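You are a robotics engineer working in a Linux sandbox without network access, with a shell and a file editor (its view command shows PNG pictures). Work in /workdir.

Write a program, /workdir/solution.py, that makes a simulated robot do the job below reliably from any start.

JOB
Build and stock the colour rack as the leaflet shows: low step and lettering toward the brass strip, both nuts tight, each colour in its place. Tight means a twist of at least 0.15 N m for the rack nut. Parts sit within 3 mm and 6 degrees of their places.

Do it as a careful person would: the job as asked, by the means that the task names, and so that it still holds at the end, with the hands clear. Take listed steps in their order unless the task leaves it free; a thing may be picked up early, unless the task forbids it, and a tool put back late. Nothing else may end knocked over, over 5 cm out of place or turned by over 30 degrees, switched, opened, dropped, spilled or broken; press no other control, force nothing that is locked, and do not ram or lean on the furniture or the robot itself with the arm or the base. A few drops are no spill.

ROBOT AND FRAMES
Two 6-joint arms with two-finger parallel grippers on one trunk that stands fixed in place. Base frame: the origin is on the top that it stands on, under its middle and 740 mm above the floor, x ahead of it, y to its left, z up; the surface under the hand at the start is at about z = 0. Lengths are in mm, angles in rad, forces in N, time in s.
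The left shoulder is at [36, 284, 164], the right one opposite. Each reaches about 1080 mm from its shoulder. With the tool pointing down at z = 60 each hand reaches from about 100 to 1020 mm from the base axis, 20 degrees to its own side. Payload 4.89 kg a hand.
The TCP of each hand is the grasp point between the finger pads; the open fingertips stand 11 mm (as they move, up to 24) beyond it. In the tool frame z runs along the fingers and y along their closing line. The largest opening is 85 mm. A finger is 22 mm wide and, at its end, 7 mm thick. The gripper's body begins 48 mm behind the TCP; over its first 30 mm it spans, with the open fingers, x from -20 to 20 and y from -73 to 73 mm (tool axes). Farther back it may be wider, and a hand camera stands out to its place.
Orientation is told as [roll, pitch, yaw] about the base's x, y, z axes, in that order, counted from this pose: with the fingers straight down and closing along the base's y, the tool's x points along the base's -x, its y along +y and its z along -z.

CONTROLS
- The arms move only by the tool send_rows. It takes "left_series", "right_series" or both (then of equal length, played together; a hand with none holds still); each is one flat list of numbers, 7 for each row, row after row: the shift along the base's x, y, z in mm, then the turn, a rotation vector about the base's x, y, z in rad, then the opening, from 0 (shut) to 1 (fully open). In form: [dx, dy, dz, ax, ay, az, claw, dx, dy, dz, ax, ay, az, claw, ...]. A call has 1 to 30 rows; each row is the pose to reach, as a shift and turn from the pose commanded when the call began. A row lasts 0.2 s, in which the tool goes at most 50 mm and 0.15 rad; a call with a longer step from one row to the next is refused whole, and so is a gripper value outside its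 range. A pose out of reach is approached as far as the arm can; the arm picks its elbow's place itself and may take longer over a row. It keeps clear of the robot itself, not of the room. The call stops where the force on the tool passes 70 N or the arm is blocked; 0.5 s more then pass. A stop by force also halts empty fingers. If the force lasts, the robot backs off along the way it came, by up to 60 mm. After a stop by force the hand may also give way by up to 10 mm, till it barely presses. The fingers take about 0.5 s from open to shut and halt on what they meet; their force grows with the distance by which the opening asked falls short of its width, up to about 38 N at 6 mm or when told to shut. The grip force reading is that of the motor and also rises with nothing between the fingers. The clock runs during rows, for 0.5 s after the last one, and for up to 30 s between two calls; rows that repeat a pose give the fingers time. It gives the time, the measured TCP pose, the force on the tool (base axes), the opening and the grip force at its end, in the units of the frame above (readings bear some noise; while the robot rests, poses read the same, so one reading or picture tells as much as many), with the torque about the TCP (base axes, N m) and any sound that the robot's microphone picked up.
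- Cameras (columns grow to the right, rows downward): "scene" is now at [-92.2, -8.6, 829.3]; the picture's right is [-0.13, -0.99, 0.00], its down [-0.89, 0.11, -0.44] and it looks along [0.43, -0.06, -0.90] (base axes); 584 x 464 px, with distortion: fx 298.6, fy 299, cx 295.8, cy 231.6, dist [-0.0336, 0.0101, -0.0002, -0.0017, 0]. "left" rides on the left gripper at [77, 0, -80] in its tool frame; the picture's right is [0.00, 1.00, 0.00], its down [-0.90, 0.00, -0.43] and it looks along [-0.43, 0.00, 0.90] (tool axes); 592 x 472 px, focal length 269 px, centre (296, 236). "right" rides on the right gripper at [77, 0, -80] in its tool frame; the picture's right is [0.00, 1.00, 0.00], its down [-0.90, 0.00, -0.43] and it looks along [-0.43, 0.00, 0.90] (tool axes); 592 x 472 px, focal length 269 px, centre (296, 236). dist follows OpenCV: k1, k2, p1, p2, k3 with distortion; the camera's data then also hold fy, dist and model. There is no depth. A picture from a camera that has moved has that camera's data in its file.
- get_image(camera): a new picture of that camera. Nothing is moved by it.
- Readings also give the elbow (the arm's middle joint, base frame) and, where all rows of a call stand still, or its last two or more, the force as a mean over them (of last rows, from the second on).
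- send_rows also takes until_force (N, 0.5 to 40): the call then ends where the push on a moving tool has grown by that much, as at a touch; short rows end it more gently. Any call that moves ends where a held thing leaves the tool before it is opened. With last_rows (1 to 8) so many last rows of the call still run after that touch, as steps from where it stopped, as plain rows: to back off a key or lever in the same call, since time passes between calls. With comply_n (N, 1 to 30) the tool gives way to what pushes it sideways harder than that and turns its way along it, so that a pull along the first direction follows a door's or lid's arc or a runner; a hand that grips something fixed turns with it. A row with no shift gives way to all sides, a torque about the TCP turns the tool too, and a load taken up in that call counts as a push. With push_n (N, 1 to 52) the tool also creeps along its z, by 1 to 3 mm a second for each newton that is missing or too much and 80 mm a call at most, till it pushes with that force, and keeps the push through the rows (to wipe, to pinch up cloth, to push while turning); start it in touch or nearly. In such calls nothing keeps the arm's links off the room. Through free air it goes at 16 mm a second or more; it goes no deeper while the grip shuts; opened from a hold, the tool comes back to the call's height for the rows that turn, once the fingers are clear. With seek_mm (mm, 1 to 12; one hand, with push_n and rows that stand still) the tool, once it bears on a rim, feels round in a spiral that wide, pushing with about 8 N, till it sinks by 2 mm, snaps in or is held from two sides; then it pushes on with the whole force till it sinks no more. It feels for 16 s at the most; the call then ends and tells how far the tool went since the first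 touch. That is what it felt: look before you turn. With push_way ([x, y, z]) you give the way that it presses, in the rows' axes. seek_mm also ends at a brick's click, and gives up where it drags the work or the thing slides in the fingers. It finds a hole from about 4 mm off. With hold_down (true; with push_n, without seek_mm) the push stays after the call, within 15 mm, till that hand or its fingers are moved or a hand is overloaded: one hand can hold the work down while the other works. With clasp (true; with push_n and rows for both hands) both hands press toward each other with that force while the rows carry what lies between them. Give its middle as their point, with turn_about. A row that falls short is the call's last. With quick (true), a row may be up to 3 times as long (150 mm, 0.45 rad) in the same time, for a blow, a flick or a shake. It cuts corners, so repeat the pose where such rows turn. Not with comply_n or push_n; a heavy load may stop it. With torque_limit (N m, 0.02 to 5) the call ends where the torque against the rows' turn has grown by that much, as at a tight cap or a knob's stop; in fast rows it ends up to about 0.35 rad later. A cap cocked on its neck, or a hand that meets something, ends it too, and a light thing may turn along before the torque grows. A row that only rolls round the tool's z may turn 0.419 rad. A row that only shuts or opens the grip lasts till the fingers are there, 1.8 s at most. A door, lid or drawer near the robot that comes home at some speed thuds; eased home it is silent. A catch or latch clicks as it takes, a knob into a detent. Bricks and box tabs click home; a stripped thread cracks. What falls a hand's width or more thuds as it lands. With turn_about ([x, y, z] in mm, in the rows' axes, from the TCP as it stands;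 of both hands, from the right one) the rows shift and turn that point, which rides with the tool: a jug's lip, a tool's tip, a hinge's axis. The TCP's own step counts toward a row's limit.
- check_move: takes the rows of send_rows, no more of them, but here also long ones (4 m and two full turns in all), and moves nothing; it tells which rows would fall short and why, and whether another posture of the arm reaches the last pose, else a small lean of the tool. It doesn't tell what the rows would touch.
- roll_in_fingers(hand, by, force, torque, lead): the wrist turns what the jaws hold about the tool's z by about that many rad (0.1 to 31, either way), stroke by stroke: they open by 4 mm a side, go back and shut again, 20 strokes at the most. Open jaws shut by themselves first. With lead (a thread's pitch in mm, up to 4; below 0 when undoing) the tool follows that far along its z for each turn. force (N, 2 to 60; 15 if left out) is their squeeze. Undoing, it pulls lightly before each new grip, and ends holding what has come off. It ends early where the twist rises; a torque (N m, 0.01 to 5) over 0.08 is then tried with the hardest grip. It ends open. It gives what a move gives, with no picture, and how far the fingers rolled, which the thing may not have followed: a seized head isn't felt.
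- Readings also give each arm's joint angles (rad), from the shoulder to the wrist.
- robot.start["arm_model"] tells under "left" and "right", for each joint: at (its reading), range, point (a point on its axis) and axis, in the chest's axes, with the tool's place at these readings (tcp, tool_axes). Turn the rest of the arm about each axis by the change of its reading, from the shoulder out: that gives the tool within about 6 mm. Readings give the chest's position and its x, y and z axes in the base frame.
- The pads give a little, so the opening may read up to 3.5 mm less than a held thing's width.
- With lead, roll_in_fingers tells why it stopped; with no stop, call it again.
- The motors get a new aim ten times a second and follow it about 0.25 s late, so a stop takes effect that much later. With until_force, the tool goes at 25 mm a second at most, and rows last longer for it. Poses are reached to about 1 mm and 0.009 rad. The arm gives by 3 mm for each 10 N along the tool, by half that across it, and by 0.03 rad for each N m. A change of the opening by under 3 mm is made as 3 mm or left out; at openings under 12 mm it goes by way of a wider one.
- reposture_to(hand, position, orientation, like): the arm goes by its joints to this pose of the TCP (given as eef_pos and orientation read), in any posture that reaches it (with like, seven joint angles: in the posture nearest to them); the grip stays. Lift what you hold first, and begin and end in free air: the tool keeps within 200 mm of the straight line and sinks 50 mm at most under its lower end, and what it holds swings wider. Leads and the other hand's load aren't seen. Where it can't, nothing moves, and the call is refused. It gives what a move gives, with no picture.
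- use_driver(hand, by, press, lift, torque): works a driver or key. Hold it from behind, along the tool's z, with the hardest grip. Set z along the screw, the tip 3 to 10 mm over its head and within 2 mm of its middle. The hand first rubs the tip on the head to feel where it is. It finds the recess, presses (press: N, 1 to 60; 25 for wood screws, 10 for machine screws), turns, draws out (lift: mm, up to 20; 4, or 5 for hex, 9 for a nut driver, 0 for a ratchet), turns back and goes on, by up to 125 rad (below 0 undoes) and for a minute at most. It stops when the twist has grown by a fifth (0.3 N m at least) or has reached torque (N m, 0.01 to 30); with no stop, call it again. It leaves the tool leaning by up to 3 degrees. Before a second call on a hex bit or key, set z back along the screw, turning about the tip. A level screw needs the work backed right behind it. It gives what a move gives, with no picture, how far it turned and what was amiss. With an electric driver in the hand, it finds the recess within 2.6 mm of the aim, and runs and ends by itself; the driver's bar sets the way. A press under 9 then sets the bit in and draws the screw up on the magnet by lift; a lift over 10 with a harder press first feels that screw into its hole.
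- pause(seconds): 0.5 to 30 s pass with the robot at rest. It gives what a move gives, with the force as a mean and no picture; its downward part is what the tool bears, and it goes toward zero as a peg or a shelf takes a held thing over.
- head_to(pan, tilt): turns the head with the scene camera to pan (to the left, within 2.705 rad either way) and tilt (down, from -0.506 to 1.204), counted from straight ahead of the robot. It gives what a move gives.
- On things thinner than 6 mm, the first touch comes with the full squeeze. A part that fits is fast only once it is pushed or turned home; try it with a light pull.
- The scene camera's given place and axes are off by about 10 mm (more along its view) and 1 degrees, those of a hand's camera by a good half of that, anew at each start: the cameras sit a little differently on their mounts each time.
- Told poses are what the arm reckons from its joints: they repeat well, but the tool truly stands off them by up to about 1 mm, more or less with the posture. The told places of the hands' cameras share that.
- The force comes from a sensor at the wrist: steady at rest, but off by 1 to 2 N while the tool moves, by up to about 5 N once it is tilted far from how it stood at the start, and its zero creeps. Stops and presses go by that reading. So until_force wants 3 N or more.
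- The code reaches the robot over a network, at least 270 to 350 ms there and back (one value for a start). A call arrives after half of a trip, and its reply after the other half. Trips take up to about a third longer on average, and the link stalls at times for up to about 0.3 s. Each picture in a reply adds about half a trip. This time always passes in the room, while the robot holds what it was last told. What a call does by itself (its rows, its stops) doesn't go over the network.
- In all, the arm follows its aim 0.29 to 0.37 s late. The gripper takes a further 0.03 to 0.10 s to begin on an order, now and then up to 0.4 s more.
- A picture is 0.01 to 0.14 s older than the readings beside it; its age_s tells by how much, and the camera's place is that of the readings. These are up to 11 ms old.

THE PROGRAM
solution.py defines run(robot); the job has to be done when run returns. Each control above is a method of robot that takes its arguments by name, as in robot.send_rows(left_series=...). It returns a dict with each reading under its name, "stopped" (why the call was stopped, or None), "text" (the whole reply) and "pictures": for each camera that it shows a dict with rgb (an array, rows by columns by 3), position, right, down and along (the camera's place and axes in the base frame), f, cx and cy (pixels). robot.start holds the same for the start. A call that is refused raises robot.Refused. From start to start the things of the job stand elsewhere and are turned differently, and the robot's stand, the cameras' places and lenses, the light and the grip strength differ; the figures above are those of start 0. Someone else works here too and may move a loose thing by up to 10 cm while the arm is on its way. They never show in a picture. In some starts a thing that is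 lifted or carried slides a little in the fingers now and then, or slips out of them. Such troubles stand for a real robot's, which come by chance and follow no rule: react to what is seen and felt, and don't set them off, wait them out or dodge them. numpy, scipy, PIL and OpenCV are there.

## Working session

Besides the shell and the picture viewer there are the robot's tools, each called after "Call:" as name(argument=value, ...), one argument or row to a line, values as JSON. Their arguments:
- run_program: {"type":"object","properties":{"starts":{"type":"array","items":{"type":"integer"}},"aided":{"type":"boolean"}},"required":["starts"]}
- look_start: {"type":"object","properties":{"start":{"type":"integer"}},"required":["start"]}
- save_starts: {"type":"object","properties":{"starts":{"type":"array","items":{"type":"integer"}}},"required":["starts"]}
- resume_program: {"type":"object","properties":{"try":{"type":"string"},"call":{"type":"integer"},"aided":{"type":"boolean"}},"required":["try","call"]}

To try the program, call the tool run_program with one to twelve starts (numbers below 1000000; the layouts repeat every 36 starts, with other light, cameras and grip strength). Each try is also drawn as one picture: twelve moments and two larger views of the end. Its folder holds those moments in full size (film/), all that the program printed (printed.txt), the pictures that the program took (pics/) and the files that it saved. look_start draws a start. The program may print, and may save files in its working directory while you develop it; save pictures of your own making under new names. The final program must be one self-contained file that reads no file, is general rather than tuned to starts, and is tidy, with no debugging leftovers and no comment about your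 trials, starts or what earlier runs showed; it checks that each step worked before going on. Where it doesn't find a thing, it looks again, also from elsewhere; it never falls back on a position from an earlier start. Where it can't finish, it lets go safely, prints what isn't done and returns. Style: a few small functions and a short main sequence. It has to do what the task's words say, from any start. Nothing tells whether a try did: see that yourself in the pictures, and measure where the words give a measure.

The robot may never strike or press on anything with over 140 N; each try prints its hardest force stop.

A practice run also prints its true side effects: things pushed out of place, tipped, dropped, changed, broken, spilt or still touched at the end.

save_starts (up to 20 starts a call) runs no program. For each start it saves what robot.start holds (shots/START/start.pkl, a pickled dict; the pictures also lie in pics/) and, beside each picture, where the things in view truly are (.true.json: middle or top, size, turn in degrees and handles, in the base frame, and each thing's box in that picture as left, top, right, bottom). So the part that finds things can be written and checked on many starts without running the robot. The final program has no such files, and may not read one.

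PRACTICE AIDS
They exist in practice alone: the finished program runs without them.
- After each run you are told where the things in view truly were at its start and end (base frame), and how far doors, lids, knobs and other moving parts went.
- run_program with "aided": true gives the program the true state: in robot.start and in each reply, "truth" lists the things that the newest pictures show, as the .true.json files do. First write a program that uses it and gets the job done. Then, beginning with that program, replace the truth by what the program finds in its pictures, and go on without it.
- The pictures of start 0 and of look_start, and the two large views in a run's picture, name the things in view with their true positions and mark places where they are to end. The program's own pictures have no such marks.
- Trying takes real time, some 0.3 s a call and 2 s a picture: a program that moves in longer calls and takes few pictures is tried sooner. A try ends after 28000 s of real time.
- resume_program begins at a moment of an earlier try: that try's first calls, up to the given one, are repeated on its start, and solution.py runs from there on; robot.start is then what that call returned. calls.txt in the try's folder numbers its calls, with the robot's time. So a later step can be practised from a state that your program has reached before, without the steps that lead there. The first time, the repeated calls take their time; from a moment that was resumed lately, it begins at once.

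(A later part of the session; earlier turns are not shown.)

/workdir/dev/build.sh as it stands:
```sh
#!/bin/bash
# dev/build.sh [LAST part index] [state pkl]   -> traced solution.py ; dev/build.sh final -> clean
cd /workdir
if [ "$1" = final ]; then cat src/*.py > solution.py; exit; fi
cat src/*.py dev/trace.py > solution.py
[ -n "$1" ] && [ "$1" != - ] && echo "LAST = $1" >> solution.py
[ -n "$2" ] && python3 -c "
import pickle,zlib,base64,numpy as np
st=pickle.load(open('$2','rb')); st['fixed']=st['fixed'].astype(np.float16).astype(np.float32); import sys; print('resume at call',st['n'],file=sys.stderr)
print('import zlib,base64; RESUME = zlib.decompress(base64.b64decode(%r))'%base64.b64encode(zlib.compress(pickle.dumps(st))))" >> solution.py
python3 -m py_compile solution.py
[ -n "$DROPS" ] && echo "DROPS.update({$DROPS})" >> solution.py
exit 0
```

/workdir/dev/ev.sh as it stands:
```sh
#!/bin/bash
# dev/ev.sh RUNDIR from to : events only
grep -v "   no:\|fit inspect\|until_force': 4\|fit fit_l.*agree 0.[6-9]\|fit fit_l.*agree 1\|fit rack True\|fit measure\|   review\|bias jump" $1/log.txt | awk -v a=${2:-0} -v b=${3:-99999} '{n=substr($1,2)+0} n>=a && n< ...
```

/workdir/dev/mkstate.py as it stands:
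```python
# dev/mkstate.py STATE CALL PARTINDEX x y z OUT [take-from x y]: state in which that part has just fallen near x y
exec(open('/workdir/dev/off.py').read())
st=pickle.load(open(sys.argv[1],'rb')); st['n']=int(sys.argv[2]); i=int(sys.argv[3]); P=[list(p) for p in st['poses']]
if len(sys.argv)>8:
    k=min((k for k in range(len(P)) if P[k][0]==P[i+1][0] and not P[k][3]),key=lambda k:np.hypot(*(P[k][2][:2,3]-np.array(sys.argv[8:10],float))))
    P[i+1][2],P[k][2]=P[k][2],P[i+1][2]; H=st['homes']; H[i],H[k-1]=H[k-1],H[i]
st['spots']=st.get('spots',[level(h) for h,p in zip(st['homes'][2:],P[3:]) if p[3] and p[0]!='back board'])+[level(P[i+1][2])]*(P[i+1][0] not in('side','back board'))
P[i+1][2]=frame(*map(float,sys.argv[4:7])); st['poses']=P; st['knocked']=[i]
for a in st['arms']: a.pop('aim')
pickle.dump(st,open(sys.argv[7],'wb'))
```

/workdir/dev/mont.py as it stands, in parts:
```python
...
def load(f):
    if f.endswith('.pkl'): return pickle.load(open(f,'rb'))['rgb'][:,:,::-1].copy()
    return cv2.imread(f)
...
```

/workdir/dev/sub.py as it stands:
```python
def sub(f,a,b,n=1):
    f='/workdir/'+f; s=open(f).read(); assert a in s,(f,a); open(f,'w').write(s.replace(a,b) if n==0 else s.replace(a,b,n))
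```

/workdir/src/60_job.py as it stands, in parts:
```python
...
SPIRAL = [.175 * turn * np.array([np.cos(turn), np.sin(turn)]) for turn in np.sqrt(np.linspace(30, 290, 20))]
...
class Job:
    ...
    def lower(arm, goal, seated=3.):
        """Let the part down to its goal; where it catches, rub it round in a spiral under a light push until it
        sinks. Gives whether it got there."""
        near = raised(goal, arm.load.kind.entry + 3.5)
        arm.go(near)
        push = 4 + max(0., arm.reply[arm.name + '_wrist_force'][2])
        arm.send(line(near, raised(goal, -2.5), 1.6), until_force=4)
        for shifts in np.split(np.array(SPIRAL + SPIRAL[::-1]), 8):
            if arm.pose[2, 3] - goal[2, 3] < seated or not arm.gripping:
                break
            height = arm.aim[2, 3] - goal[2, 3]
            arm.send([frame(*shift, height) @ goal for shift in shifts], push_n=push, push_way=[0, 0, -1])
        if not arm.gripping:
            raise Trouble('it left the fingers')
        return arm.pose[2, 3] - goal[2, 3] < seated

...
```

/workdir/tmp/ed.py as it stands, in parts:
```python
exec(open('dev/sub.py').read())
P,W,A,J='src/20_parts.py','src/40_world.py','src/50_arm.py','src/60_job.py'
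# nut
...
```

```bash
cd /workdir; cut -c1-200 runs/044_start18/log.txt | grep -v " no: " | head -70; grep -c " no: " runs/044_start18/log.txt; ls runs/044_start18/*.jpg | head -20
```

```text
[429 0s] ==== part 6 nut
[452 994s]  plan left hand [110.5    1.84  27.8    0.    -0.45   3.14] w 22.6 goal [ 377.58 -348.5    27.8     0.     -0.45   -0.07]
[453 994s]    fit fit_level nut left agree 1.00 [ 0.89 -1.01  0.  ] [0. 0. 0.]
[455 996s]    fit fit_level nut left agree 0.92 [-0.14  0.22  0.  ] [0. 0. 0.]
[458 1000s]    fit fit_level nut left agree 0.89 [-0.8  -0.05  0.  ] [0. 0. 0.]
[459 1003s]  picked, opening 22.4 F [0.4, -0.2, 0.8]
[466 1018s]    send_rows {'until_force': 4} z 27.8 F [-0.8, 0.2, 0.2] open 22.4 stopped in row 13 (left hand): the force on the tool changed by as much as was asked; the  {} 
[466 1018s]  lower: True calls 2 [0.31 0.19 0.42] F [-0.8, 0.2, 0.2]
[496 1074s] find nut True (array([ 386.75, -347.59,    7.03]), 'tilt 0.21')
[506 1102s]    fit fit_loose nut right agree 0.93 [-1.3  -0.58 -0.87] [ -7. 194.   0.]
[506 1102s]    fit fit_level nut right agree 0.81 [ 0.17 -0.29  0.  ] [ 0.  0. -0.]
[506 1102s]    fit fit_loose nut right agree 0.69 [ 0.57 -0.57 -3.14] [-21. 170.   0.]
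[506 1102s]    fit fit_level nut right agree 0.70 [-0.04  0.08 -0.  ] [0. 0. 1.]
[506 1102s]    fit fit_loose nut right agree 0.70 [ 0.58 -0.59  0.84] [-22. 173.   0.]
[506 1102s]    fit fit_level nut right agree 0.69 [-0.08  0.12  0.  ] [ 0.  0. -8.]
[509 1114s]  LOOKED nut [ 387.1 -349.1    6.5] tilt 0 truth None
[513 1128s]  plan right hand [ 387.1  -349.1    27.94   -0.     -0.      1.21] w 22.6 goal [ 456.4  -270.54  132.77    0.      0.      0.08]
[514 1128s]    fit fit_level nut right agree 0.80 [-0.41  0.34  0.  ] [-0.  0.  0.]
[516 1130s]    fit fit_level nut right agree 0.05 [-2.31  2.18  0.  ] [-0.  0.  0.]
[516 1130s] !! pick it is not where it was seen
[528 1150s] find nut True (array([ 325.95, -349.31,    7.17]), 'tilt 0.25')
[537 1172s]    fit fit_loose nut right agree 0.91 [-1.56  0.03 -0.9 ] [  2. 232.   0.]
[537 1172s]    fit fit_level nut right agree 0.82 [ 0.1  -0.03  0.  ] [-0.  0. -0.]
[537 1172s]    fit fit_loose nut right agree 0.60 [ 0.68  0.03 -3.12] [ -2. 221.  -0.]
[537 1172s]    fit fit_level nut right agree 0.65 [-0.03  0.07  0.  ] [0. 0. 1.]
[537 1172s]    fit fit_loose nut right agree 0.61 [0.68 0.04 0.88] [  1. 217.  -0.]
[537 1172s]    fit fit_level nut right agree 0.62 [-0.07  0.09  0.  ] [0. 0. 3.]
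[540 1182s]  LOOKED nut [ 326.66 -350.49    6.5 ] tilt 0 truth None
[544 1195s]  plan right hand [ 326.66 -350.49   27.94    0.      0.      0.61] w 22.6 goal [ 456.4  -270.54  132.77    0.      0.      0.08]
[545 1195s]    fit fit_level nut right agree 0.80 [-0.01 -0.16  0.  ] [-0.  0.  0.]
[547 1197s]    fit fit_level nut right agree 0.93 [-0.28  0.23  0.  ] [-0.  0.  0.]
[550 1201s]    fit fit_level nut right agree 0.95 [ 0.41 -0.36  0.  ] [-0.  0.  0.]
[551 1203s]  picked, opening 22.8 F [0.3, -0.3, 0.8]
[556 1209s]    fit rack True right agree 0.97 [0.68 0.64 0.52] [ 0.  0. -0.]
[556 1209s]    fit fit_held nut right agree 1.00 [ 0.12 -0.    0.45] [0. 0. 0.]
[558 1214s]    send_rows {'until_force': 4} z 136.8 F [0.1, -0.2, 1.2] open 22.8 stopped in row 11 (right hand): the force on the tool changed by as much as was asked; the {} 
[558 1214s]  lower: True calls 2 [0.61 0.58 4.08] F [0.1, -0.2, 1.2]
[560 1283s]    roll_in_fingers {'hand': 'right', 'by': 25, 'force': 60, 'torque': 0.19, 'lead': 0.8} z 133.8 F [0.3, 0.2, 0.6] open 35.0  {'fingers rolled': 18.326, 'strokes': 7} fingers rolled: 18.32
[561 1347s]    roll_in_fingers {'hand': 'right', 'by': 25, 'force': 60, 'torque': 0.185, 'lead': 0.8} z 131.2 F [-0.2, 0.3, 0.7] open 34.6  {'fingers rolled': 15.708, 'strokes': 6} fingers rolled: 15.
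[563 1387s]    roll_in_fingers {'hand': 'right', 'by': 25, 'force': 60, 'torque': 0.18, 'lead': 0.8} z 132.0 F [-0.2, 0.1, 0.9] open 34.6 the twist at the wrist rose to the torque asked for {'fingers 
[564 1397s]    roll_in_fingers {'hand': 'right', 'by': 1.5, 'force': 60, 'torque': 0.3, 'lead': 0.8} z 131.7 F [-0.2, 0.1, 1.0] open 33.4  {'fingers rolled': 1.501, 'strokes': 2} fingers rolled: 1.501
[567 1400s]    fit rack True right agree 0.93 [ 0.14 -0.18  0.15] [0. 0. 4.]
[567 1400s]    fit inspect shelf right agree 1.00 [ 0.03 -0.01  0.  ] [0. 0. 0.]
[567 1400s]    fit inspect nut right agree 0.93 [ 0.03  0.96 -0.  ] [0. 0. 0.]
[567 1400s]  seated [-0.29  0.95 -0.    0.    0.    0.  ]
[567 1400s] ==== part 7 back board
[570 1407s]  plan right hand [ 649.42 -394.72  123.63   -0.02    0.      1.61] w 4 goal [ 481.11 -152.93  194.14    0.      0.      1.65]
[571 1407s]    fit fit_level back board right agree 0.86 [-0.67  0.19  0.  ] [ 0.  0. -3.]
[573 1409s]    fit fit_level back board right agree 0.84 [0.13 0.07 0.  ] [0. 0. 0.]
[576 1415s]  picked, opening 4.2 F [0.2, 0.5, 1.0]
[581 1424s]    fit rack True right agree 0.97 [ 0.14 -0.52  0.27] [0. 0. 0.]
[594 1457s]    fit fit_held back board left agree 0.88 [ 0.04 -0.   -5.3 ] [ 0. -0.  0.]
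[594 1457s]  HELD 0.88 [ 0.04 -0.   -5.3   0.   -0.    0.  ]
[604 1473s]    send_rows {'until_force': 4} z 212.0 F [0.4, -0.4, -0.5] open 4.2 stopped in row 16 (right hand): the force on the tool changed by as much as was asked; the {} 
[604 1473s]    CATCH [ 0.06 -0.07 12.95] F [0.4, -0.4, -0.5] M [0.06, 0.01, -0.02]
[605 1475s]    RUB [-1.64  0.43 11.65] F [1.4, 0.6, 0.6] M [-0.16, -0.19, -0.01]
[606 1477s]    RUB [ 1.56 -0.47 10.55] F [-0.8, -0.3, 1.1] M [0.13, 0.07, -0.04]
[607 1479s]    RUB [-0.74  0.93  9.05] F [1.2, -4.1, 0.3] M [-0.14, -0.15, -0.01]
[608 1480s]    RUB [-0.94 -1.07  7.15] F [0.4, 1.9, 1.2] M [0.19, -0.11, -0.01]
[609 1482s]    RUB [-1.64 -0.47  5.05] F [2.6, -0.3, 0.9] M [0.07, -0.28, -0.02]
[610 1484s]    RUB [1.16 0.43 2.75] F [0.0, -2.9, 0.8] M [-0.18, -0.08, 0.01]
[610 1484s]  lower: True calls 8 [1.16 0.43 2.75] F [0.0, -2.9, 0.8]
[616 1494s]    fit rack True right agree 0.99 [-0.73  0.59 -0.85] [ 0.  0. -2.]
[616 1494s]    fit inspect back board right agree 1.00 [ 0.21 -0.    0.67] [-25.   1.   1.]
[616 1494s]    fit inspect side right agree 0.89 [ 0.13 -0.1   0.  ] [0. 0. 1.]
[616 1494s]    fit inspect side right agree 0.89 [0.44 0.2  0.  ] [ 0.  0. -3.]
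[616 1494s]    fit inspect shelf right agree 0.99 [ 0.08 -0.04  0.  ] [ 0.  0. -1.]
[616 1494s]    fit inspect shelf right agree 1.00 [-0.17  0.01  0.  ] [0. 0. 1.]
[616 1494s]    fit inspect shelf right agree 1.00 [0.06 0.04 0.  ] [0. 0. 2.]
[616 1494s]    fit inspect back board right agree 0.55 [-0.04  1.88  0.  ] [0. 0. 0.]
30
runs/044_start18/f0453_fit_level_nut.jpg
runs/044_start18/f0455_fit_level_nut.jpg
runs/044_start18/f0458_fit_level_nut.jpg
runs/044_start18/f0506_fit_level_nut.jpg
runs/044_start18/f0506_fit_loose_nut.jpg
runs/044_start18/f0514_fit_level_nut.jpg
runs/044_start18/f0516_fit_level_nut.jpg
runs/044_start18/f0537_fit_level_nut.jpg
runs/044_start18/f0537_fit_loose_nut.jpg
runs/044_start18/f0545_fit_level_nut.jpg
runs/044_start18/f0547_fit_level_nut.jpg
runs/044_start18/f0550_fit_level_nut.jpg
runs/044_start18/f0556_fit_held_nut.jpg
runs/044_start18/f0556_rack.jpg
runs/044_start18/f0567_inspect_nut.jpg
runs/044_start18/f0567_inspect_shelf.jpg
runs/044_start18/f0567_rack.jpg
runs/044_start18/f0571_fit_level_board.jpg
runs/044_start18/f0573_fit_level_board.jpg
runs/044_start18/f0581_rack.jpg
```

```bash
cd /workdir && python3 - <<'EOF'
exec(open('dev/sub.py').read())
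sub('src/60_job.py','''np.split(np.array(SPIRAL + SPIRAL[::-1]), 8)''','''np.split(np.array(SPIRAL + SPIRAL[::-1] + SPIRAL), 12)''')
EOF
sed -n 196,200p runs/038_start18/calls.txt; python3 dev/mkstate.py runs/038_start18/state03.pkl 198 3 450 -200 0 tmp/s18.pkl 362 -534 && dev/build.sh 4 tmp/s18.pkl; W=170 dev/ev.sh runs/038_start15 445 500 | head -20;
```

```text
196 388.2 s send_rows
197 389.7 s send_rows
198 391.2 s send_rows
199 391.6 s check_move
200 394.7 s send_rows
[448 1439s] seated [ 1.54 -0.75 0. 0. 0. -0. ]
[448 1439s] ==== part 12 black jar
[451 1456s] plan left hand [260.37 -53.27 41.94 0. 0. 0. ] w 30 goal [402.79 -41.59 112.62 0. 0. 0.03]
[458 1466s] picked, opening 30.0 F [-0.2, 0.4, 0.6]
[462 1472s] send_rows {} z 132.7 F [-0.4, 0.6, 0.6] open 20.8 row 4 the held thing left the tool {} 
[462 1472s] !! travel the left hand did not arrive: row 4 the held thing left the tool
[474 1492s] find black jar True (array([260.69, -86. , 15. ]), 'tilt 1.57')
[486 1528s] LOOKED black jar [260.43 -85.51 15. ] tilt 90 truth (483, [260.0, -86.0, 15.0], -179.0, 90)resume at call 198
```

Call:
resume_program(
  try="038_start18",
  call=198,
  aided=true,
)

```text
start 18: the program ran to its end; ended at 651 s after 164 calls; force stops 0; side effects: none; picture: runs/045_start18/film.png
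truly, at the start (base frame, mm): marble plinth middle [409.0, -160.0, 9.0], turned -85.0 degrees; stepped side middle [335.0, 86.0, 62.0], turned -84.0 degrees; stepped side middle [341.0, 34.0, 62.0], turned -84.0 degrees; rack shelf middle [388.0, -350.0, 6.0], turned -4.0 degrees; rack shelf middle [269.0, -431.0, 6.0], turned -175.0 degrees; rack shelf middle [362.0, -534.0, 6.0], turned 3.0 degrees; back board middle [651.0, -395.0, 69.0], turned -88.0 degrees; gold glitter pot middle [154.0, -19.0, 13.0], turned -130.0 degrees; pink glitter pot middle [174.0, -248.0, 13.0], turned 64.0 degrees; silver glitter pot middle [260.0, -280.0, 13.0], turned 67.0 degrees; teal glitter pot middle [109.0, -287.0, 13.0], turned -116.0 degrees; black powder jar middle [429.0, 185.0, 21.0], turned -72.0 degrees; beige powder jar middle [252.0, -109.0, 21.0], turned -80.0 degrees; purple powder jar middle [198.0, 314.0, 21.0], turned 69.0 degrees; yellow powder jar middle [143.0, 230.0, 21.0], turned -89.0 degrees; red lacquer bottle middle [359.0, 151.0, 34.0], turned 10.0 degrees
truly, at the end (base frame, mm): marble plinth middle [409.0, -160.0, 9.0], turned -85.0 degrees; stepped side middle [402.0, -46.0, 64.0], turned -85.0 degrees; stepped side middle [421.0, -273.0, 64.0], turned -85.0 degrees; rack shelf middle [354.0, -164.0, 44.0], turned -85.0 degrees; rack shelf middle [449.0, -156.0, 100.0], turned 95.0 degrees; rack shelf middle [402.0, -160.0, 72.0], turned -85.0 degrees; back board middle [651.0, -395.0, 69.0], turned -88.0 degrees; gold glitter pot middle [154.0, -19.0, 13.0], turned -130.0 degrees; pink glitter pot middle [174.0, -248.0, 13.0], turned 64.0 degrees; silver glitter pot middle [260.0, -280.0, 13.0], turned 67.0 degrees; teal glitter pot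 middle [109.0, -287.0, 13.0], turned -116.0 degrees; black powder jar middle [429.0, 185.0, 21.0], turned -72.0 degrees; beige powder jar middle [252.0, -109.0, 21.0], turned -80.0 degrees; purple powder jar middle [198.0, 314.0, 21.0], turned 69.0 degrees; yellow powder jar middle [143.0, 230.0, 21.0], turned -89.0 degrees; red lacquer bottle middle [359.0, 151.0, 34.0], turned 10.0 degrees
Stopped: dev stop.
Not in the rack: nut, nut, back board, red bottle, orange bottle, green bottle, blue bottle, black jar, beige jar, purple jar, yellow jar, gold pot, pink pot, silver pot, teal pot
```

```bash
cd /workdir; W=170 dev/ev.sh runs/045_start18 0 9999 | head -50; sed -n 463,466p runs/038_start15/calls.txt;  python3 dev/mkstate.py runs/038_start15/state12.pkl 465 12 260 -60 0 tmp/s15.pkl 260 -53 && dev/build.sh 12 tmp/s15.pkl
```

```text
[198 0s] ==== part 3 shelf
[207 406s] find shelf True (array([ 416.81, -186.01, 44.4 ]), 'tilt 0.25')
[216 427s] fit fit_loose shelf right agree 0.54 [ 0.05 0.1 -0.22] [ 2. 2. -1.]
[216 427s] fit fit_level shelf right agree 0.54 [-0. -0.01 -0. ] [-0. 0. 0.]
[216 427s] fit fit_loose shelf right agree 0.57 [ 0.65 -0.04 -0.41] [ 7. -2. -2.]
[216 427s] fit fit_level shelf right agree 0.57 [0. 0.03 0. ] [0. 0. 1.]
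[219 441s] LOOKED shelf [ 417. -186.1 43.93] tilt 14 truth (216, [418.0, -187.0, 45.0], -19.0, 14)
[223 458s] plan right hand [ 421.58 -185.77 61.94 -0.1 0.23 -0.33] w 44 goal [ 400.9 -159.75 89.28 0. 0. -1.49]
[230 465s] picked, opening 44.1 F [-0.3, 0.7, 0.2]
[239 479s] fit fit_held shelf right agree 0.93 [-0.36 -0.06 1.23] [0. 8. 0.]
[243 487s] CATCH [0.49 0.22 7.38] F [-0.5, 0.2, 1.1] M [-0.12, -0.1, 0.03]
[244 489s] RUB [-1.01 1.02 7.68] F [0.5, 0.0, 3.2] M [0.05, 0.05, 0.02]
[245 491s] RUB [ 1.29 -0.38 7.58] F [-0.9, -0.8, 1.0] M [0.02, 0.06, 0.0]
[246 493s] RUB [-1.41 2.12 7.58] F [2.7, -1.0, 2.8] M [0.09, -0.04, 0.03]
[247 495s] RUB [-0.61 -2.68 7.68] F [0.8, 1.0, 3.4] M [-0.14, -0.07, -0.02]
[248 497s] RUB [-1.11 0.62 7.68] F [5.4, -0.3, 2.2] M [-0.08, -0.07, 0.02]
[249 498s] RUB [0.99 0.82 7.48] F [-2.5, 0.0, 3.7] M [-0.08, -0.07, 0.0]
[250 500s] RUB [-1.01 -1.18 7.58] F [2.5, 0.4, 0.5] M [-0.04, -0.06, -0.03]
[251 502s] RUB [-0.01 -0.38 7.38] F [-0.5, -0.4, 0.5] M [0.17, -0.02, 0.04]
[252 504s] RUB [-1.11 1.02 7.48] F [3.8, 0.0, 1.9] M [0.09, 0.02, 0.0]
[253 506s] RUB [ 1.39 -0.78 7.48] F [-2.6, -0.5, 3.6] M [0.06, -0.08, 0.01]
[254 508s] RUB [-1.11 2.22 7.58] F [1.9, -0.7, 3.0] M [0.05, -0.06, -0.01]
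[255 510s] RUB [-0.91 -3.08 7.48] F [0.6, 1.0, 3.5] M [0.01, -0.07, -0.02]
[255 510s] lower: False calls 14 [-0.91 -3.08 7.48] F [0.6, 1.0, 3.5]
[262 522s] fit fit_held shelf right agree 0.95 [-0.21 -0.03 -6.25] [ 0. 4. -0.]
[262 522s] HELD 0.95 [-0.21 -0.03 -6.25 0. 0. -0. ]
[268 534s] lower: True calls 2 [0.09 0.53 1.53] F [0.2, 0.2, 1.2]
[274 544s] seated [ 0.44 0.03 0. 0. 0. -0.14]
[274 544s] ==== part 4 shelf
[327 592s] plan right hand [ 271.89 -429.84 26.11 -0. 0.25 0.09] w 44 goal [ 448.1 -160.39 119.16 -0. 0.25 -1.49]
[334 600s] picked, opening 44.1 F [-1.8, 2.3, 6.9]
[343 614s] fit fit_held shelf right agree 0.94 [-0.46 -0.05 0.5 ] [ 0. -20. 0.]
[353 631s] lower: True calls 2 [0.48 0.31 1.73] F [0.1, 0.1, 0.8]
[359 640s] seated [ 0.9 -0.11 0. 0. 0. -0.27]
463 1473.0 s send_rows
464 1474.6 s send_rows
465 1476.5 s send_rows
466 1476.9 s check_moveresume at call 465
```

Call:
resume_program(
  try="038_start15",
  call=465,
  aided=true,
)

```text
start 15: the program ran to its end; ended at 1627 s after 83 calls; force stops 0; side effects: none; picture: runs/046_start15/film.png
truly, at the start (base frame, mm): marble plinth middle [412.0, -116.0, 9.0], turned -88.0 degrees; stepped side middle [355.0, 158.0, 62.0], turned -107.0 degrees; stepped side middle [339.0, 109.0, 62.0], turned -107.0 degrees; rack shelf middle [354.0, -314.0, 6.0], turned -1.0 degrees; rack shelf middle [436.0, -387.0, 6.0], turned 5.0 degrees; rack shelf middle [345.0, -476.0, 6.0], turned 5.0 degrees; back board middle [617.0, -391.0, 69.0], turned -90.0 degrees; gold glitter pot middle [223.0, -170.0, 13.0], turned 52.0 degrees; pink glitter pot middle [124.0, -158.0, 13.0], turned -63.0 degrees; silver glitter pot middle [185.0, -329.0, 13.0], turned -87.0 degrees; teal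 glitter pot middle [118.0, -35.0, 13.0], turned -130.0 degrees; black powder jar middle [260.0, -54.0, 21.0], turned 134.0 degrees; beige powder jar middle [197.0, 9.0, 21.0], turned 37.0 degrees; purple powder jar middle [166.0, 123.0, 21.0], turned -65.0 degrees; yellow powder jar middle [491.0, 121.0, 21.0], turned 26.0 degrees; red lacquer bottle middle [282.0, 12.0, 34.0], turned 28.0 degrees
truly, at the end (base frame, mm): marble plinth middle [412.0, -116.0, 9.0], turned -88.0 degrees; stepped side middle [418.0, -230.0, 64.0], turned -89.0 degrees; stepped side middle [411.0, -2.0, 64.0], turned -89.0 degrees; rack shelf middle [358.0, -117.0, 44.0], turned 92.0 degrees; rack shelf middle [405.0, -116.0, 72.0], turned -88.0 degrees; rack shelf middle [452.0, -116.0, 99.0], turned -88.0 degrees; back board middle [485.0, -115.0, 139.0], turned -88.0 degrees; gold glitter pot middle [223.0, -170.0, 13.0], turned 52.0 degrees; pink glitter pot middle [124.0, -158.0, 13.0], turned -63.0 degrees; silver glitter pot middle [185.0, -329.0, 13.0], turned -87.0 degrees; teal glitter pot middle [118.0, -35.0, 13.0], turned -130.0 degrees; black powder jar middle [403.0, -41.0, 92.0], turned -167.0 degrees; beige powder jar middle [197.0, 9.0, 21.0], turned 37.0 degrees; purple powder jar middle [166.0, 123.0, 21.0], turned -65.0 degrees; yellow powder jar middle [491.0, 121.0, 21.0], turned 26.0 degrees; red lacquer bottle middle [450.0, -41.0, 133.0], turned 30.0 degrees
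Stopped: dev stop.
Not in the rack: gold pot
```

```bash
cd /workdir; W=170 dev/ev.sh runs/046_start15 0 9999 | head -50; dev/build.sh 7 runs/038_start10/state05.pkl
```

```text
[465 0s] ==== part 12 black jar
[474 1492s] find beige jar False (array([404.81, -91.42, 92.37]), 'tilt 0.00')
[474 1492s] find purple jar False (array([ 404.9 , -142.09, 92.37]), 'tilt 0.00')
[474 1492s] find yellow jar False (array([ 406.93, -192. , 92.37]), 'tilt 0.00')
[474 1492s] find gold pot True (array([ 222.83, -170.15, 13. ]), 'tilt 0.00')
[474 1492s] find pink pot False (array([358.01, -92.65, 56.37]), 'tilt 0.00')
[474 1492s] find silver pot False (array([ 358.47, -142.51, 56.37]), 'tilt 0.00')
[474 1492s] find teal pot False (array([ 358.17, -193.02, 56.37]), 'tilt 0.00')
[474 1492s] find black jar True (array([260.61, -85.79, 15. ]), 'tilt 1.57')
[486 1533s] LOOKED black jar [260.36 -85.57 15. ] tilt 90 truth (483, [260.0, -86.0, 15.0], -179.0, 90)
[525 1571s] plan left hand [ 260.69 -105.81 29.28 0. -0.65 1.59] w 30 goal [389.17 -36.48 112.61 0. 0.92 2.77]
[532 1581s] picked, opening 29.5 F [-0.5, -1.0, 0.5]
[538 1598s] fit fit_held black jar left agree 0.68 [-0.15 0.01 -0.36] [-0. 0. -0.]
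[540 1603s] lower: True calls 2 [-0.02 0.03 -0.84] F [-1.5, 0.5, 4.0]
[544 1609s] seated [-0.61 0.16 0. 0. 0. 0. ]resume at call 272
```

Call:
resume_program(
  try="038_start10",
  call=272,
  aided=true,
)

```text
start 10: the program ran to its end; ended at 1128 s after 98 calls; force stops 0; side effects: none; picture: runs/047_start10/film.png
truly, at the start (base frame, mm): marble plinth middle [418.0, -175.0, 9.0], turned -86.0 degrees; stepped side middle [325.0, 68.0, 62.0], turned -82.0 degrees; stepped side middle [332.0, 16.0, 62.0], turned -82.0 degrees; rack shelf middle [374.0, -368.0, 6.0], turned 0.0 degrees; rack shelf middle [338.0, -441.0, 6.0], turned -2.0 degrees; rack shelf middle [320.0, -543.0, 6.0], turned -17.0 degrees; back board middle [577.0, -455.0, 69.0], turned -92.0 degrees; gold glitter pot middle [122.0, -230.0, 13.0], turned -78.0 degrees; silver glitter pot middle [69.0, -74.0, 13.0], turned -6.0 degrees; teal glitter pot middle [271.0, -210.0, 13.0], turned 58.0 degrees; black powder jar middle [216.0, -56.0, 21.0], turned -71.0 degrees; beige powder jar middle [343.0, 251.0, 21.0], turned 99.0 degrees; purple powder jar middle [397.0, 217.0, 21.0], turned -75.0 degrees; yellow powder jar middle [463.0, 92.0, 21.0], turned 123.0 degrees; red lacquer bottle middle [122.0, 152.0, 34.0], turned -64.0 degrees; orange lacquer bottle middle [202.0, -108.0, 34.0], turned -82.0 degrees
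truly, at the end (base frame, mm): marble plinth middle [418.0, -175.0, 9.0], turned -86.0 degrees; stepped side middle [411.0, -62.0, 64.0], turned -86.0 degrees; stepped side middle [429.0, -288.0, 64.0], turned -86.0 degrees; rack shelf middle [364.0, -180.0, 44.0], turned -86.0 degrees; rack shelf middle [411.0, -176.0, 72.0], turned -86.0 degrees; rack shelf middle [458.0, -172.0, 99.0], turned -86.0 degrees; back board middle [490.0, -170.0, 139.0], turned -86.0 degrees; gold glitter pot middle [122.0, -230.0, 13.0], turned -78.0 degrees; pink glitter pot middle [172.0, -336.0, 13.0], turned 149.0 degrees; silver glitter pot middle [69.0, -74.0, 13.0], turned -6.0 degrees; teal glitter pot middle [271.0, -210.0, 13.0], turned 58.0 degrees; black powder jar middle [173.0, -92.0, 15.0], turned -51.0 degrees; beige powder jar middle [343.0, 251.0, 21.0], turned 99.0 degrees; purple powder jar middle [397.0, 217.0, 21.0], turned -75.0 degrees; yellow powder jar middle [463.0, 92.0, 21.0], turned 123.0 degrees; red lacquer bottle middle [122.0, 152.0, 34.0], turned -64.0 degrees
Stopped: dev stop.
Not in the rack: red bottle, orange bottle, green bottle, blue bottle, black jar, beige jar, purple jar, yellow jar, gold pot, pink pot, silver pot, teal pot
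```

```bash
cd /workdir; cut -c1-170 runs/047_start10/log.txt | grep -v " no: \|fit_level" | head -90
```

```text
[272 0s] ==== part 5 nut
[275 592s]  plan right hand [468.01 162.13  27.94   0.     0.     0.79] w 22.6 goal [450.19 -58.33 133.04   0.     0.     0.08]
[282 600s]  picked, opening 22.8 F [0.1, -0.1, 0.5]
[287 608s]    fit rack True right agree 0.97 [-0.27 -0.46  0.55] [ 0.  0. -1.]
[287 608s]    fit fit_held nut right agree 0.97 [-0.59  0.    0.15] [-0.  0. -0.]
[289 613s]    send_rows {'until_force': 4} z 137.3 F [0.3, 0.1, 0.2] open 22.8 stopped in row 11 (right hand): the force on the tool changed by as much as was asked; the 
[289 613s]  lower: True calls 2 [0.19 0.15 3.74] F [0.3, 0.1, 0.2]
[291 683s]    roll_in_fingers {'hand': 'right', 'by': 25, 'force': 60, 'torque': 0.19, 'lead': 0.8} z 135.7 F [-0.1, 0.3, -0.2] open 34.8  {'fingers rolled': 17.977, 'str
[292 750s]    roll_in_fingers {'hand': 'right', 'by': 25, 'force': 60, 'torque': 0.185, 'lead': 0.8} z 132.3 F [-0.2, -0.1, -0.5] open 34.8  {'fingers rolled': 15.708, 's
[294 791s]    roll_in_fingers {'hand': 'right', 'by': 25, 'force': 60, 'torque': 0.18, 'lead': 0.8} z 131.4 F [0.1, -0.4, -0.1] open 34.4 the twist at the wrist rose to t
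[296 808s]    roll_in_fingers {'hand': 'right', 'by': 1.5, 'force': 60, 'torque': 0.3, 'lead': 0.8} z 131.3 F [0.0, -0.5, -0.5] open 34.4 the twist at the wrist rose to t
[299 811s]    fit rack True right agree 0.93 [-0.51 -0.1  -0.22] [0. 0. 4.]
[299 811s]    fit inspect shelf right agree 0.99 [-0.04 -0.03  0.  ] [ 0.  0. -1.]
[299 811s]    fit inspect nut right agree 1.00 [-0.33 -0.25 -0.  ] [0. 0. 0.]
[299 811s]  seated [ 0.05 -0.21 -0.    0.    0.    0.  ]
[299 811s] ==== part 6 nut
[302 820s]  plan right hand [476.06  17.64  27.94   0.     0.    -1.18] w 22.6 goal [ 467.83 -286.72  133.37    0.      0.      0.08]
[309 828s]  picked, opening 22.8 F [0.3, -0.2, 0.2]
[314 836s]    fit rack True right agree 0.87 [-0.14  0.41 -0.21] [0. 0. 1.]
[314 836s]    fit fit_held nut right agree 1.00 [ 0.06 -0.02  0.62] [0. 0. 0.]
[316 841s]    send_rows {'until_force': 4} z 136.5 F [0.3, -0.3, 0.5] open 22.8 stopped in row 11 (right hand): the force on the tool changed by as much as was asked; the
[316 841s]  lower: True calls 2 [ 0.09 -0.32  3.65] F [0.3, -0.3, 0.5]
[318 911s]    roll_in_fingers {'hand': 'right', 'by': 25, 'force': 60, 'torque': 0.19, 'lead': 0.8} z 134.2 F [0.0, -0.3, 0.1] open 34.4  {'fingers rolled': 18.5, 'stroke
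[319 977s]    roll_in_fingers {'hand': 'right', 'by': 25, 'force': 60, 'torque': 0.185, 'lead': 0.8} z 133.2 F [0.1, -0.3, -0.3] open 34.4  {'fingers rolled': 15.708, 'st
[320 1013s]    roll_in_fingers {'hand': 'right', 'by': 25, 'force': 60, 'torque': 0.18, 'lead': 0.8} z 132.5 F [0.2, -0.2, 0.2] open 34.4 the twist at the wrist rose to t
[321 1026s]    roll_in_fingers {'hand': 'right', 'by': 1.5, 'force': 60, 'torque': 0.3, 'lead': 0.8} z 132.6 F [-0.2, 0.5, 0.2] open 34.4 the twist at the wrist rose to t
[324 1030s]    fit rack True right agree 0.89 [-0.95 -0.32  0.17] [ 0.  0. -2.]
[324 1030s]    fit inspect shelf right agree 0.99 [0.26 0.06 0.  ] [ 0.  0. -1.]
[324 1030s]    fit inspect nut right agree 0.95 [-0.56  1.08  0.  ] [ 0.  0. -0.]
[324 1030s]  seated [-0.01  0.5   0.    0.    0.    0.  ]
[324 1030s] ==== part 7 back board
[327 1036s]  plan right hand [ 578.25 -456.14  123.61   -0.03    0.      1.54] w 4 goal [ 489.94 -169.68  194.03    0.      0.      1.65]
[333 1045s]  picked, opening 4.0 F [0.5, -0.1, 0.4]
[338 1053s]    fit rack True right agree 0.99 [ 0.58 -0.22 -0.2 ] [ 0.  0. -1.]
[353 1090s]    fit fit_held back board left agree 0.69 [-0.2   0.    2.48] [ 0. -4. -0.]
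[357 1098s]    send_rows {'until_force': 4} z 204.0 F [0.1, 0.7, 0.3] open 4.0 stopped in row 17 (right hand): the force on the tool changed by as much as was asked; the 
[357 1098s]    CATCH [ 0.15  0.43 12.56] F [0.1, 0.7, 0.3] M [-0.01, 0.0, -0.01]
[358 1100s]    RUB [-0.75 -0.27 11.16] F [2.4, -0.3, -1.7] M [0.04, -0.14, 0.03]
[359 1102s]    RUB [ 1.55 -0.17  7.76] F [-1.2, 1.7, -0.9] M [0.2, 0.08, -0.01]
[360 1104s]    RUB [-1.25  1.23  3.96] F [1.9, -1.7, -0.4] M [-0.07, -0.22, 0.01]
[361 1106s]    RUB [-0.65 -0.37  1.96] F [1.7, 4.3, 1.1] M [0.17, -0.11, 0.0]
[361 1106s]  lower: True calls 6 [-0.65 -0.37  1.96] F [1.7, 4.3, 1.1]
[367 1117s]    fit rack True right agree 0.91 [-0.13  0.3  -0.01] [ 0.  0. -1.]
[367 1117s]    fit inspect back board right agree 1.00 [-0.65 -0.    1.44] [ -9.  -3. -10.]
[367 1117s]    fit inspect side right agree 0.89 [ 0.27 -0.05  0.  ] [0. 0. 2.]
[367 1117s]    fit inspect side right agree 0.81 [0.28 0.2  0.  ] [ 0.  0. -0.]
[367 1117s]    fit inspect shelf right agree 1.00 [-0.21  0.14  0.  ] [ 0.  0. -2.]
[367 1117s]    fit inspect shelf right agree 1.00 [0.1  0.05 0.  ] [ 0.  0. -0.]
[367 1117s]    fit inspect shelf right agree 0.99 [ 0.15 -0.03  0.  ] [0. 0. 0.]
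[367 1117s]    fit inspect back board right agree 0.59 [-0.62  0.82  0.  ] [ 0.  0. -6.]
[367 1117s]  seated [-1.54  0.88  0.    0.    0.   -1.62]
```

```bash
cd /workdir && python3 - <<'EOF'
import pickle,glob
for run in ('runs/038_start10','runs/047_start10'):
  last=None
  for f in sorted(glob.glob(run+'/truth*.pkl')):
    for t in pickle.load(open(f,'rb')):
        if 'black' in t['name']:
            c=(t['centre'],t['tilt'])
            if c!=last: print(f,c); last=c
EOF
W=170 dev/ev.sh runs/038_start10 70 275 | head -40;  grep -n "black" runs/038_start10/log.txt | cut -c1-160 | head
```

```text
runs/038_start10/truth0006.pkl ([216.0, -56.0, 21.0], 0)
runs/038_start10/truth0168.pkl ([173.0, -92.0, 15.0], 90)
runs/038_start10/truth0869.pkl ([404.0, -101.0, 112.0], 0)
runs/038_start10/truth0875.pkl ([403.0, -101.0, 92.0], 0)
runs/038_start10/truth0905.pkl ([404.0, -101.0, 92.0], 0)
runs/038_start10/truth0922.pkl ([405.0, -102.0, 92.0], 0)
runs/047_start10/truth0276.pkl ([173.0, -92.0, 15.0], 90)
[72 133s] survey plinth(416,-175) side(332,16) side(325,67) shelf(374,-368) shelf(321,-543) shelf(338,-441) nut(476,17) nut(468,162) back(581,-456) red(122,152) orange(20
[72 133s] ==== part 0 side
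[75 158s] plan left hand [347.08 70.53 80.7 0. 0. 0.13] w 6 goal [433.84 -59.86 82.5 0. 0. 0.08]
[81 167s] picked, opening 6.0 F [0.0, 0.1, 0.5]
[93 197s] fit fit_held side right agree 0.93 [-0.7 0. -0.17] [ 0. 2. -0.]
[101 210s] lower: True calls 2 [-0.01 0. -0.56] F [0.1, -0.1, 0.8]
[107 219s] seated [-0.26 0.11 0. 0. 0. 0.41]
[107 219s] ==== part 1 side
[115 252s] plan right hand [354.07 19.19 80.7 0. 0. 0.14] w 6 goal [ 451.85 -287.15 82.45 0. 0. 0.08]
[121 261s] picked, opening 6.0 F [0.3, -0.1, 0.4]
[135 304s] fit fit_held side left agree 0.84 [0.6 0. 0.32] [-0. 9. 0.]
[139 312s] lower: True calls 2 [-0.02 0.1 0. ] F [0.4, -0.4, -0.1]
[145 321s] seated [-0.25 -0.42 0. 0. 0. -0.33]
[145 321s] ==== part 2 shelf
[148 337s] plan right hand [ 374.11 -368.65 24.09 0. 0. 0.01] w 44 goal [ 364.67 -179.9 61.87 0. 0. 1.65]
[155 345s] picked, opening 44.0 F [-1.4, 0.2, 4.7]
[162 357s] send_rows {} z 265.2 F [-0.2, 0.3, -0.3] open 35.2 row 13 the held thing left the tool {'heard': 'thud'} 
[162 357s] !! travel the right hand did not arrive: row 13 the held thing left the tool
[174 377s] find black jar True (array([175.21, -95.09, 21. ]), 'tilt 1.57')
[174 377s] find shelf True (array([ 306.02, -127.15, 19.93]), 'tilt 0.16')
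[187 419s] LOOKED shelf [ 305.75 -127.53 19.71] tilt 10 truth (184, [305.0, -127.0, 20.0], 129.0, 10)
[191 434s] plan right hand [ 302.68 -127.8 38.04 0.14 -0.09 -0.9 ] w 44 goal [ 364.63 -179.93 61.66 0. 0. 1.65]
[198 443s] picked, opening 44.0 F [0.1, 0.7, 0.0]
[206 456s] fit fit_held shelf right agree 0.94 [-2.7 0.16 0.77] [ 0. 0. -0.]
[206 456s] HELD 0.94 [-2.7 0.16 0.77 0. 0. -0. ]
[212 469s] lower: True calls 2 [-0.48 0.12 0.7 ] F [0.0, 0.0, 0.2]
[218 480s] seated [ 0.37 -0.44 0. 0. 0. 0.06]
[218 480s] ==== part 3 shelf
[221 489s] plan right hand [ 338.97 -441.99 24.09 0. 0. -0.04] w 44 goal [ 412.31 -175.99 89.95 0. 0. -1.49]
[228 498s] picked, opening 44.0 F [-0.3, 0.1, 0.0]
[236 512s] fit fit_held shelf right agree 0.92 [-0.33 0.17 0.47] [-0. 2. -0.]
[238 518s] lower: True calls 2 [-0.14 0.35 0.88] F [-1.1, -0.1, 0.1]
[244 529s] seated [ 0.12 -0.49 0. 0. 0. 0.03]
[244 529s] ==== part 4 shelf
[247 537s] plan right hand [ 321.16 -543.84 24.09 0. 0. -0.3 ] w 44 goal [ 459.1 -172.38 117.99 0. 0. -1.49]
[254 545s] picked, opening 44.0 F [-3.0, 4.0, 15.7]
[262 560s] fit fit_held shelf right agree 0.96 [-0.55 0.07 -0.13] [0. 2. 0.]
[266 570s] lower: True calls 2 [0.1 0.27 0.78] F [-0.6, -0.1, 0.6]
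[272 580s] seated [-0.14 -0.69 0. 0. 0. 0.17]
[272 580s] ==== part 5 nut
1:[72 133s] survey plinth(416,-175) side(332,16) side(325,67) shelf(374,-368) shelf(321,-543) shelf(338,-441) nut(476,17) nut(468,162) back(581,-456) red(122,15
39:[174 377s]    review black jar 0.05
40:[174 377s] find black jar True (array([175.21, -95.09,  21.  ]), 'tilt 1.57')
405:[826 2048s] ==== part 12 black jar
409:[839 2085s] find black jar True (array([172.91, -92.72,  15.  ]), 'tilt 1.57')
410:[848 2107s]    fit fit_loose black jar left agree 0.94 [-0.84  0.07  0.17] [22. -7.  0.]
411:[848 2107s]    fit fit_level black jar left agree 0.93 [0.02 0.17 0.  ] [0. 0. 1.]
412:[851 2122s]  LOOKED black jar [173.11 -92.5   15.  ] tilt 90 truth (848, [173.0, -92.0, 15.0], -51.0, 90)
414:[857 2142s]    fit fit_level black jar left agree 0.80 [-0.24  0.23  0.  ] [ 0.  0. -2.]
415:[859 2145s]    fit fit_level black jar left agree 0.85 [-0.6  -0.25 -0.  ] [  0.   0. -11.]
```

```bash
cd /workdir && dev/build.sh -
```

```text
(no output)
```

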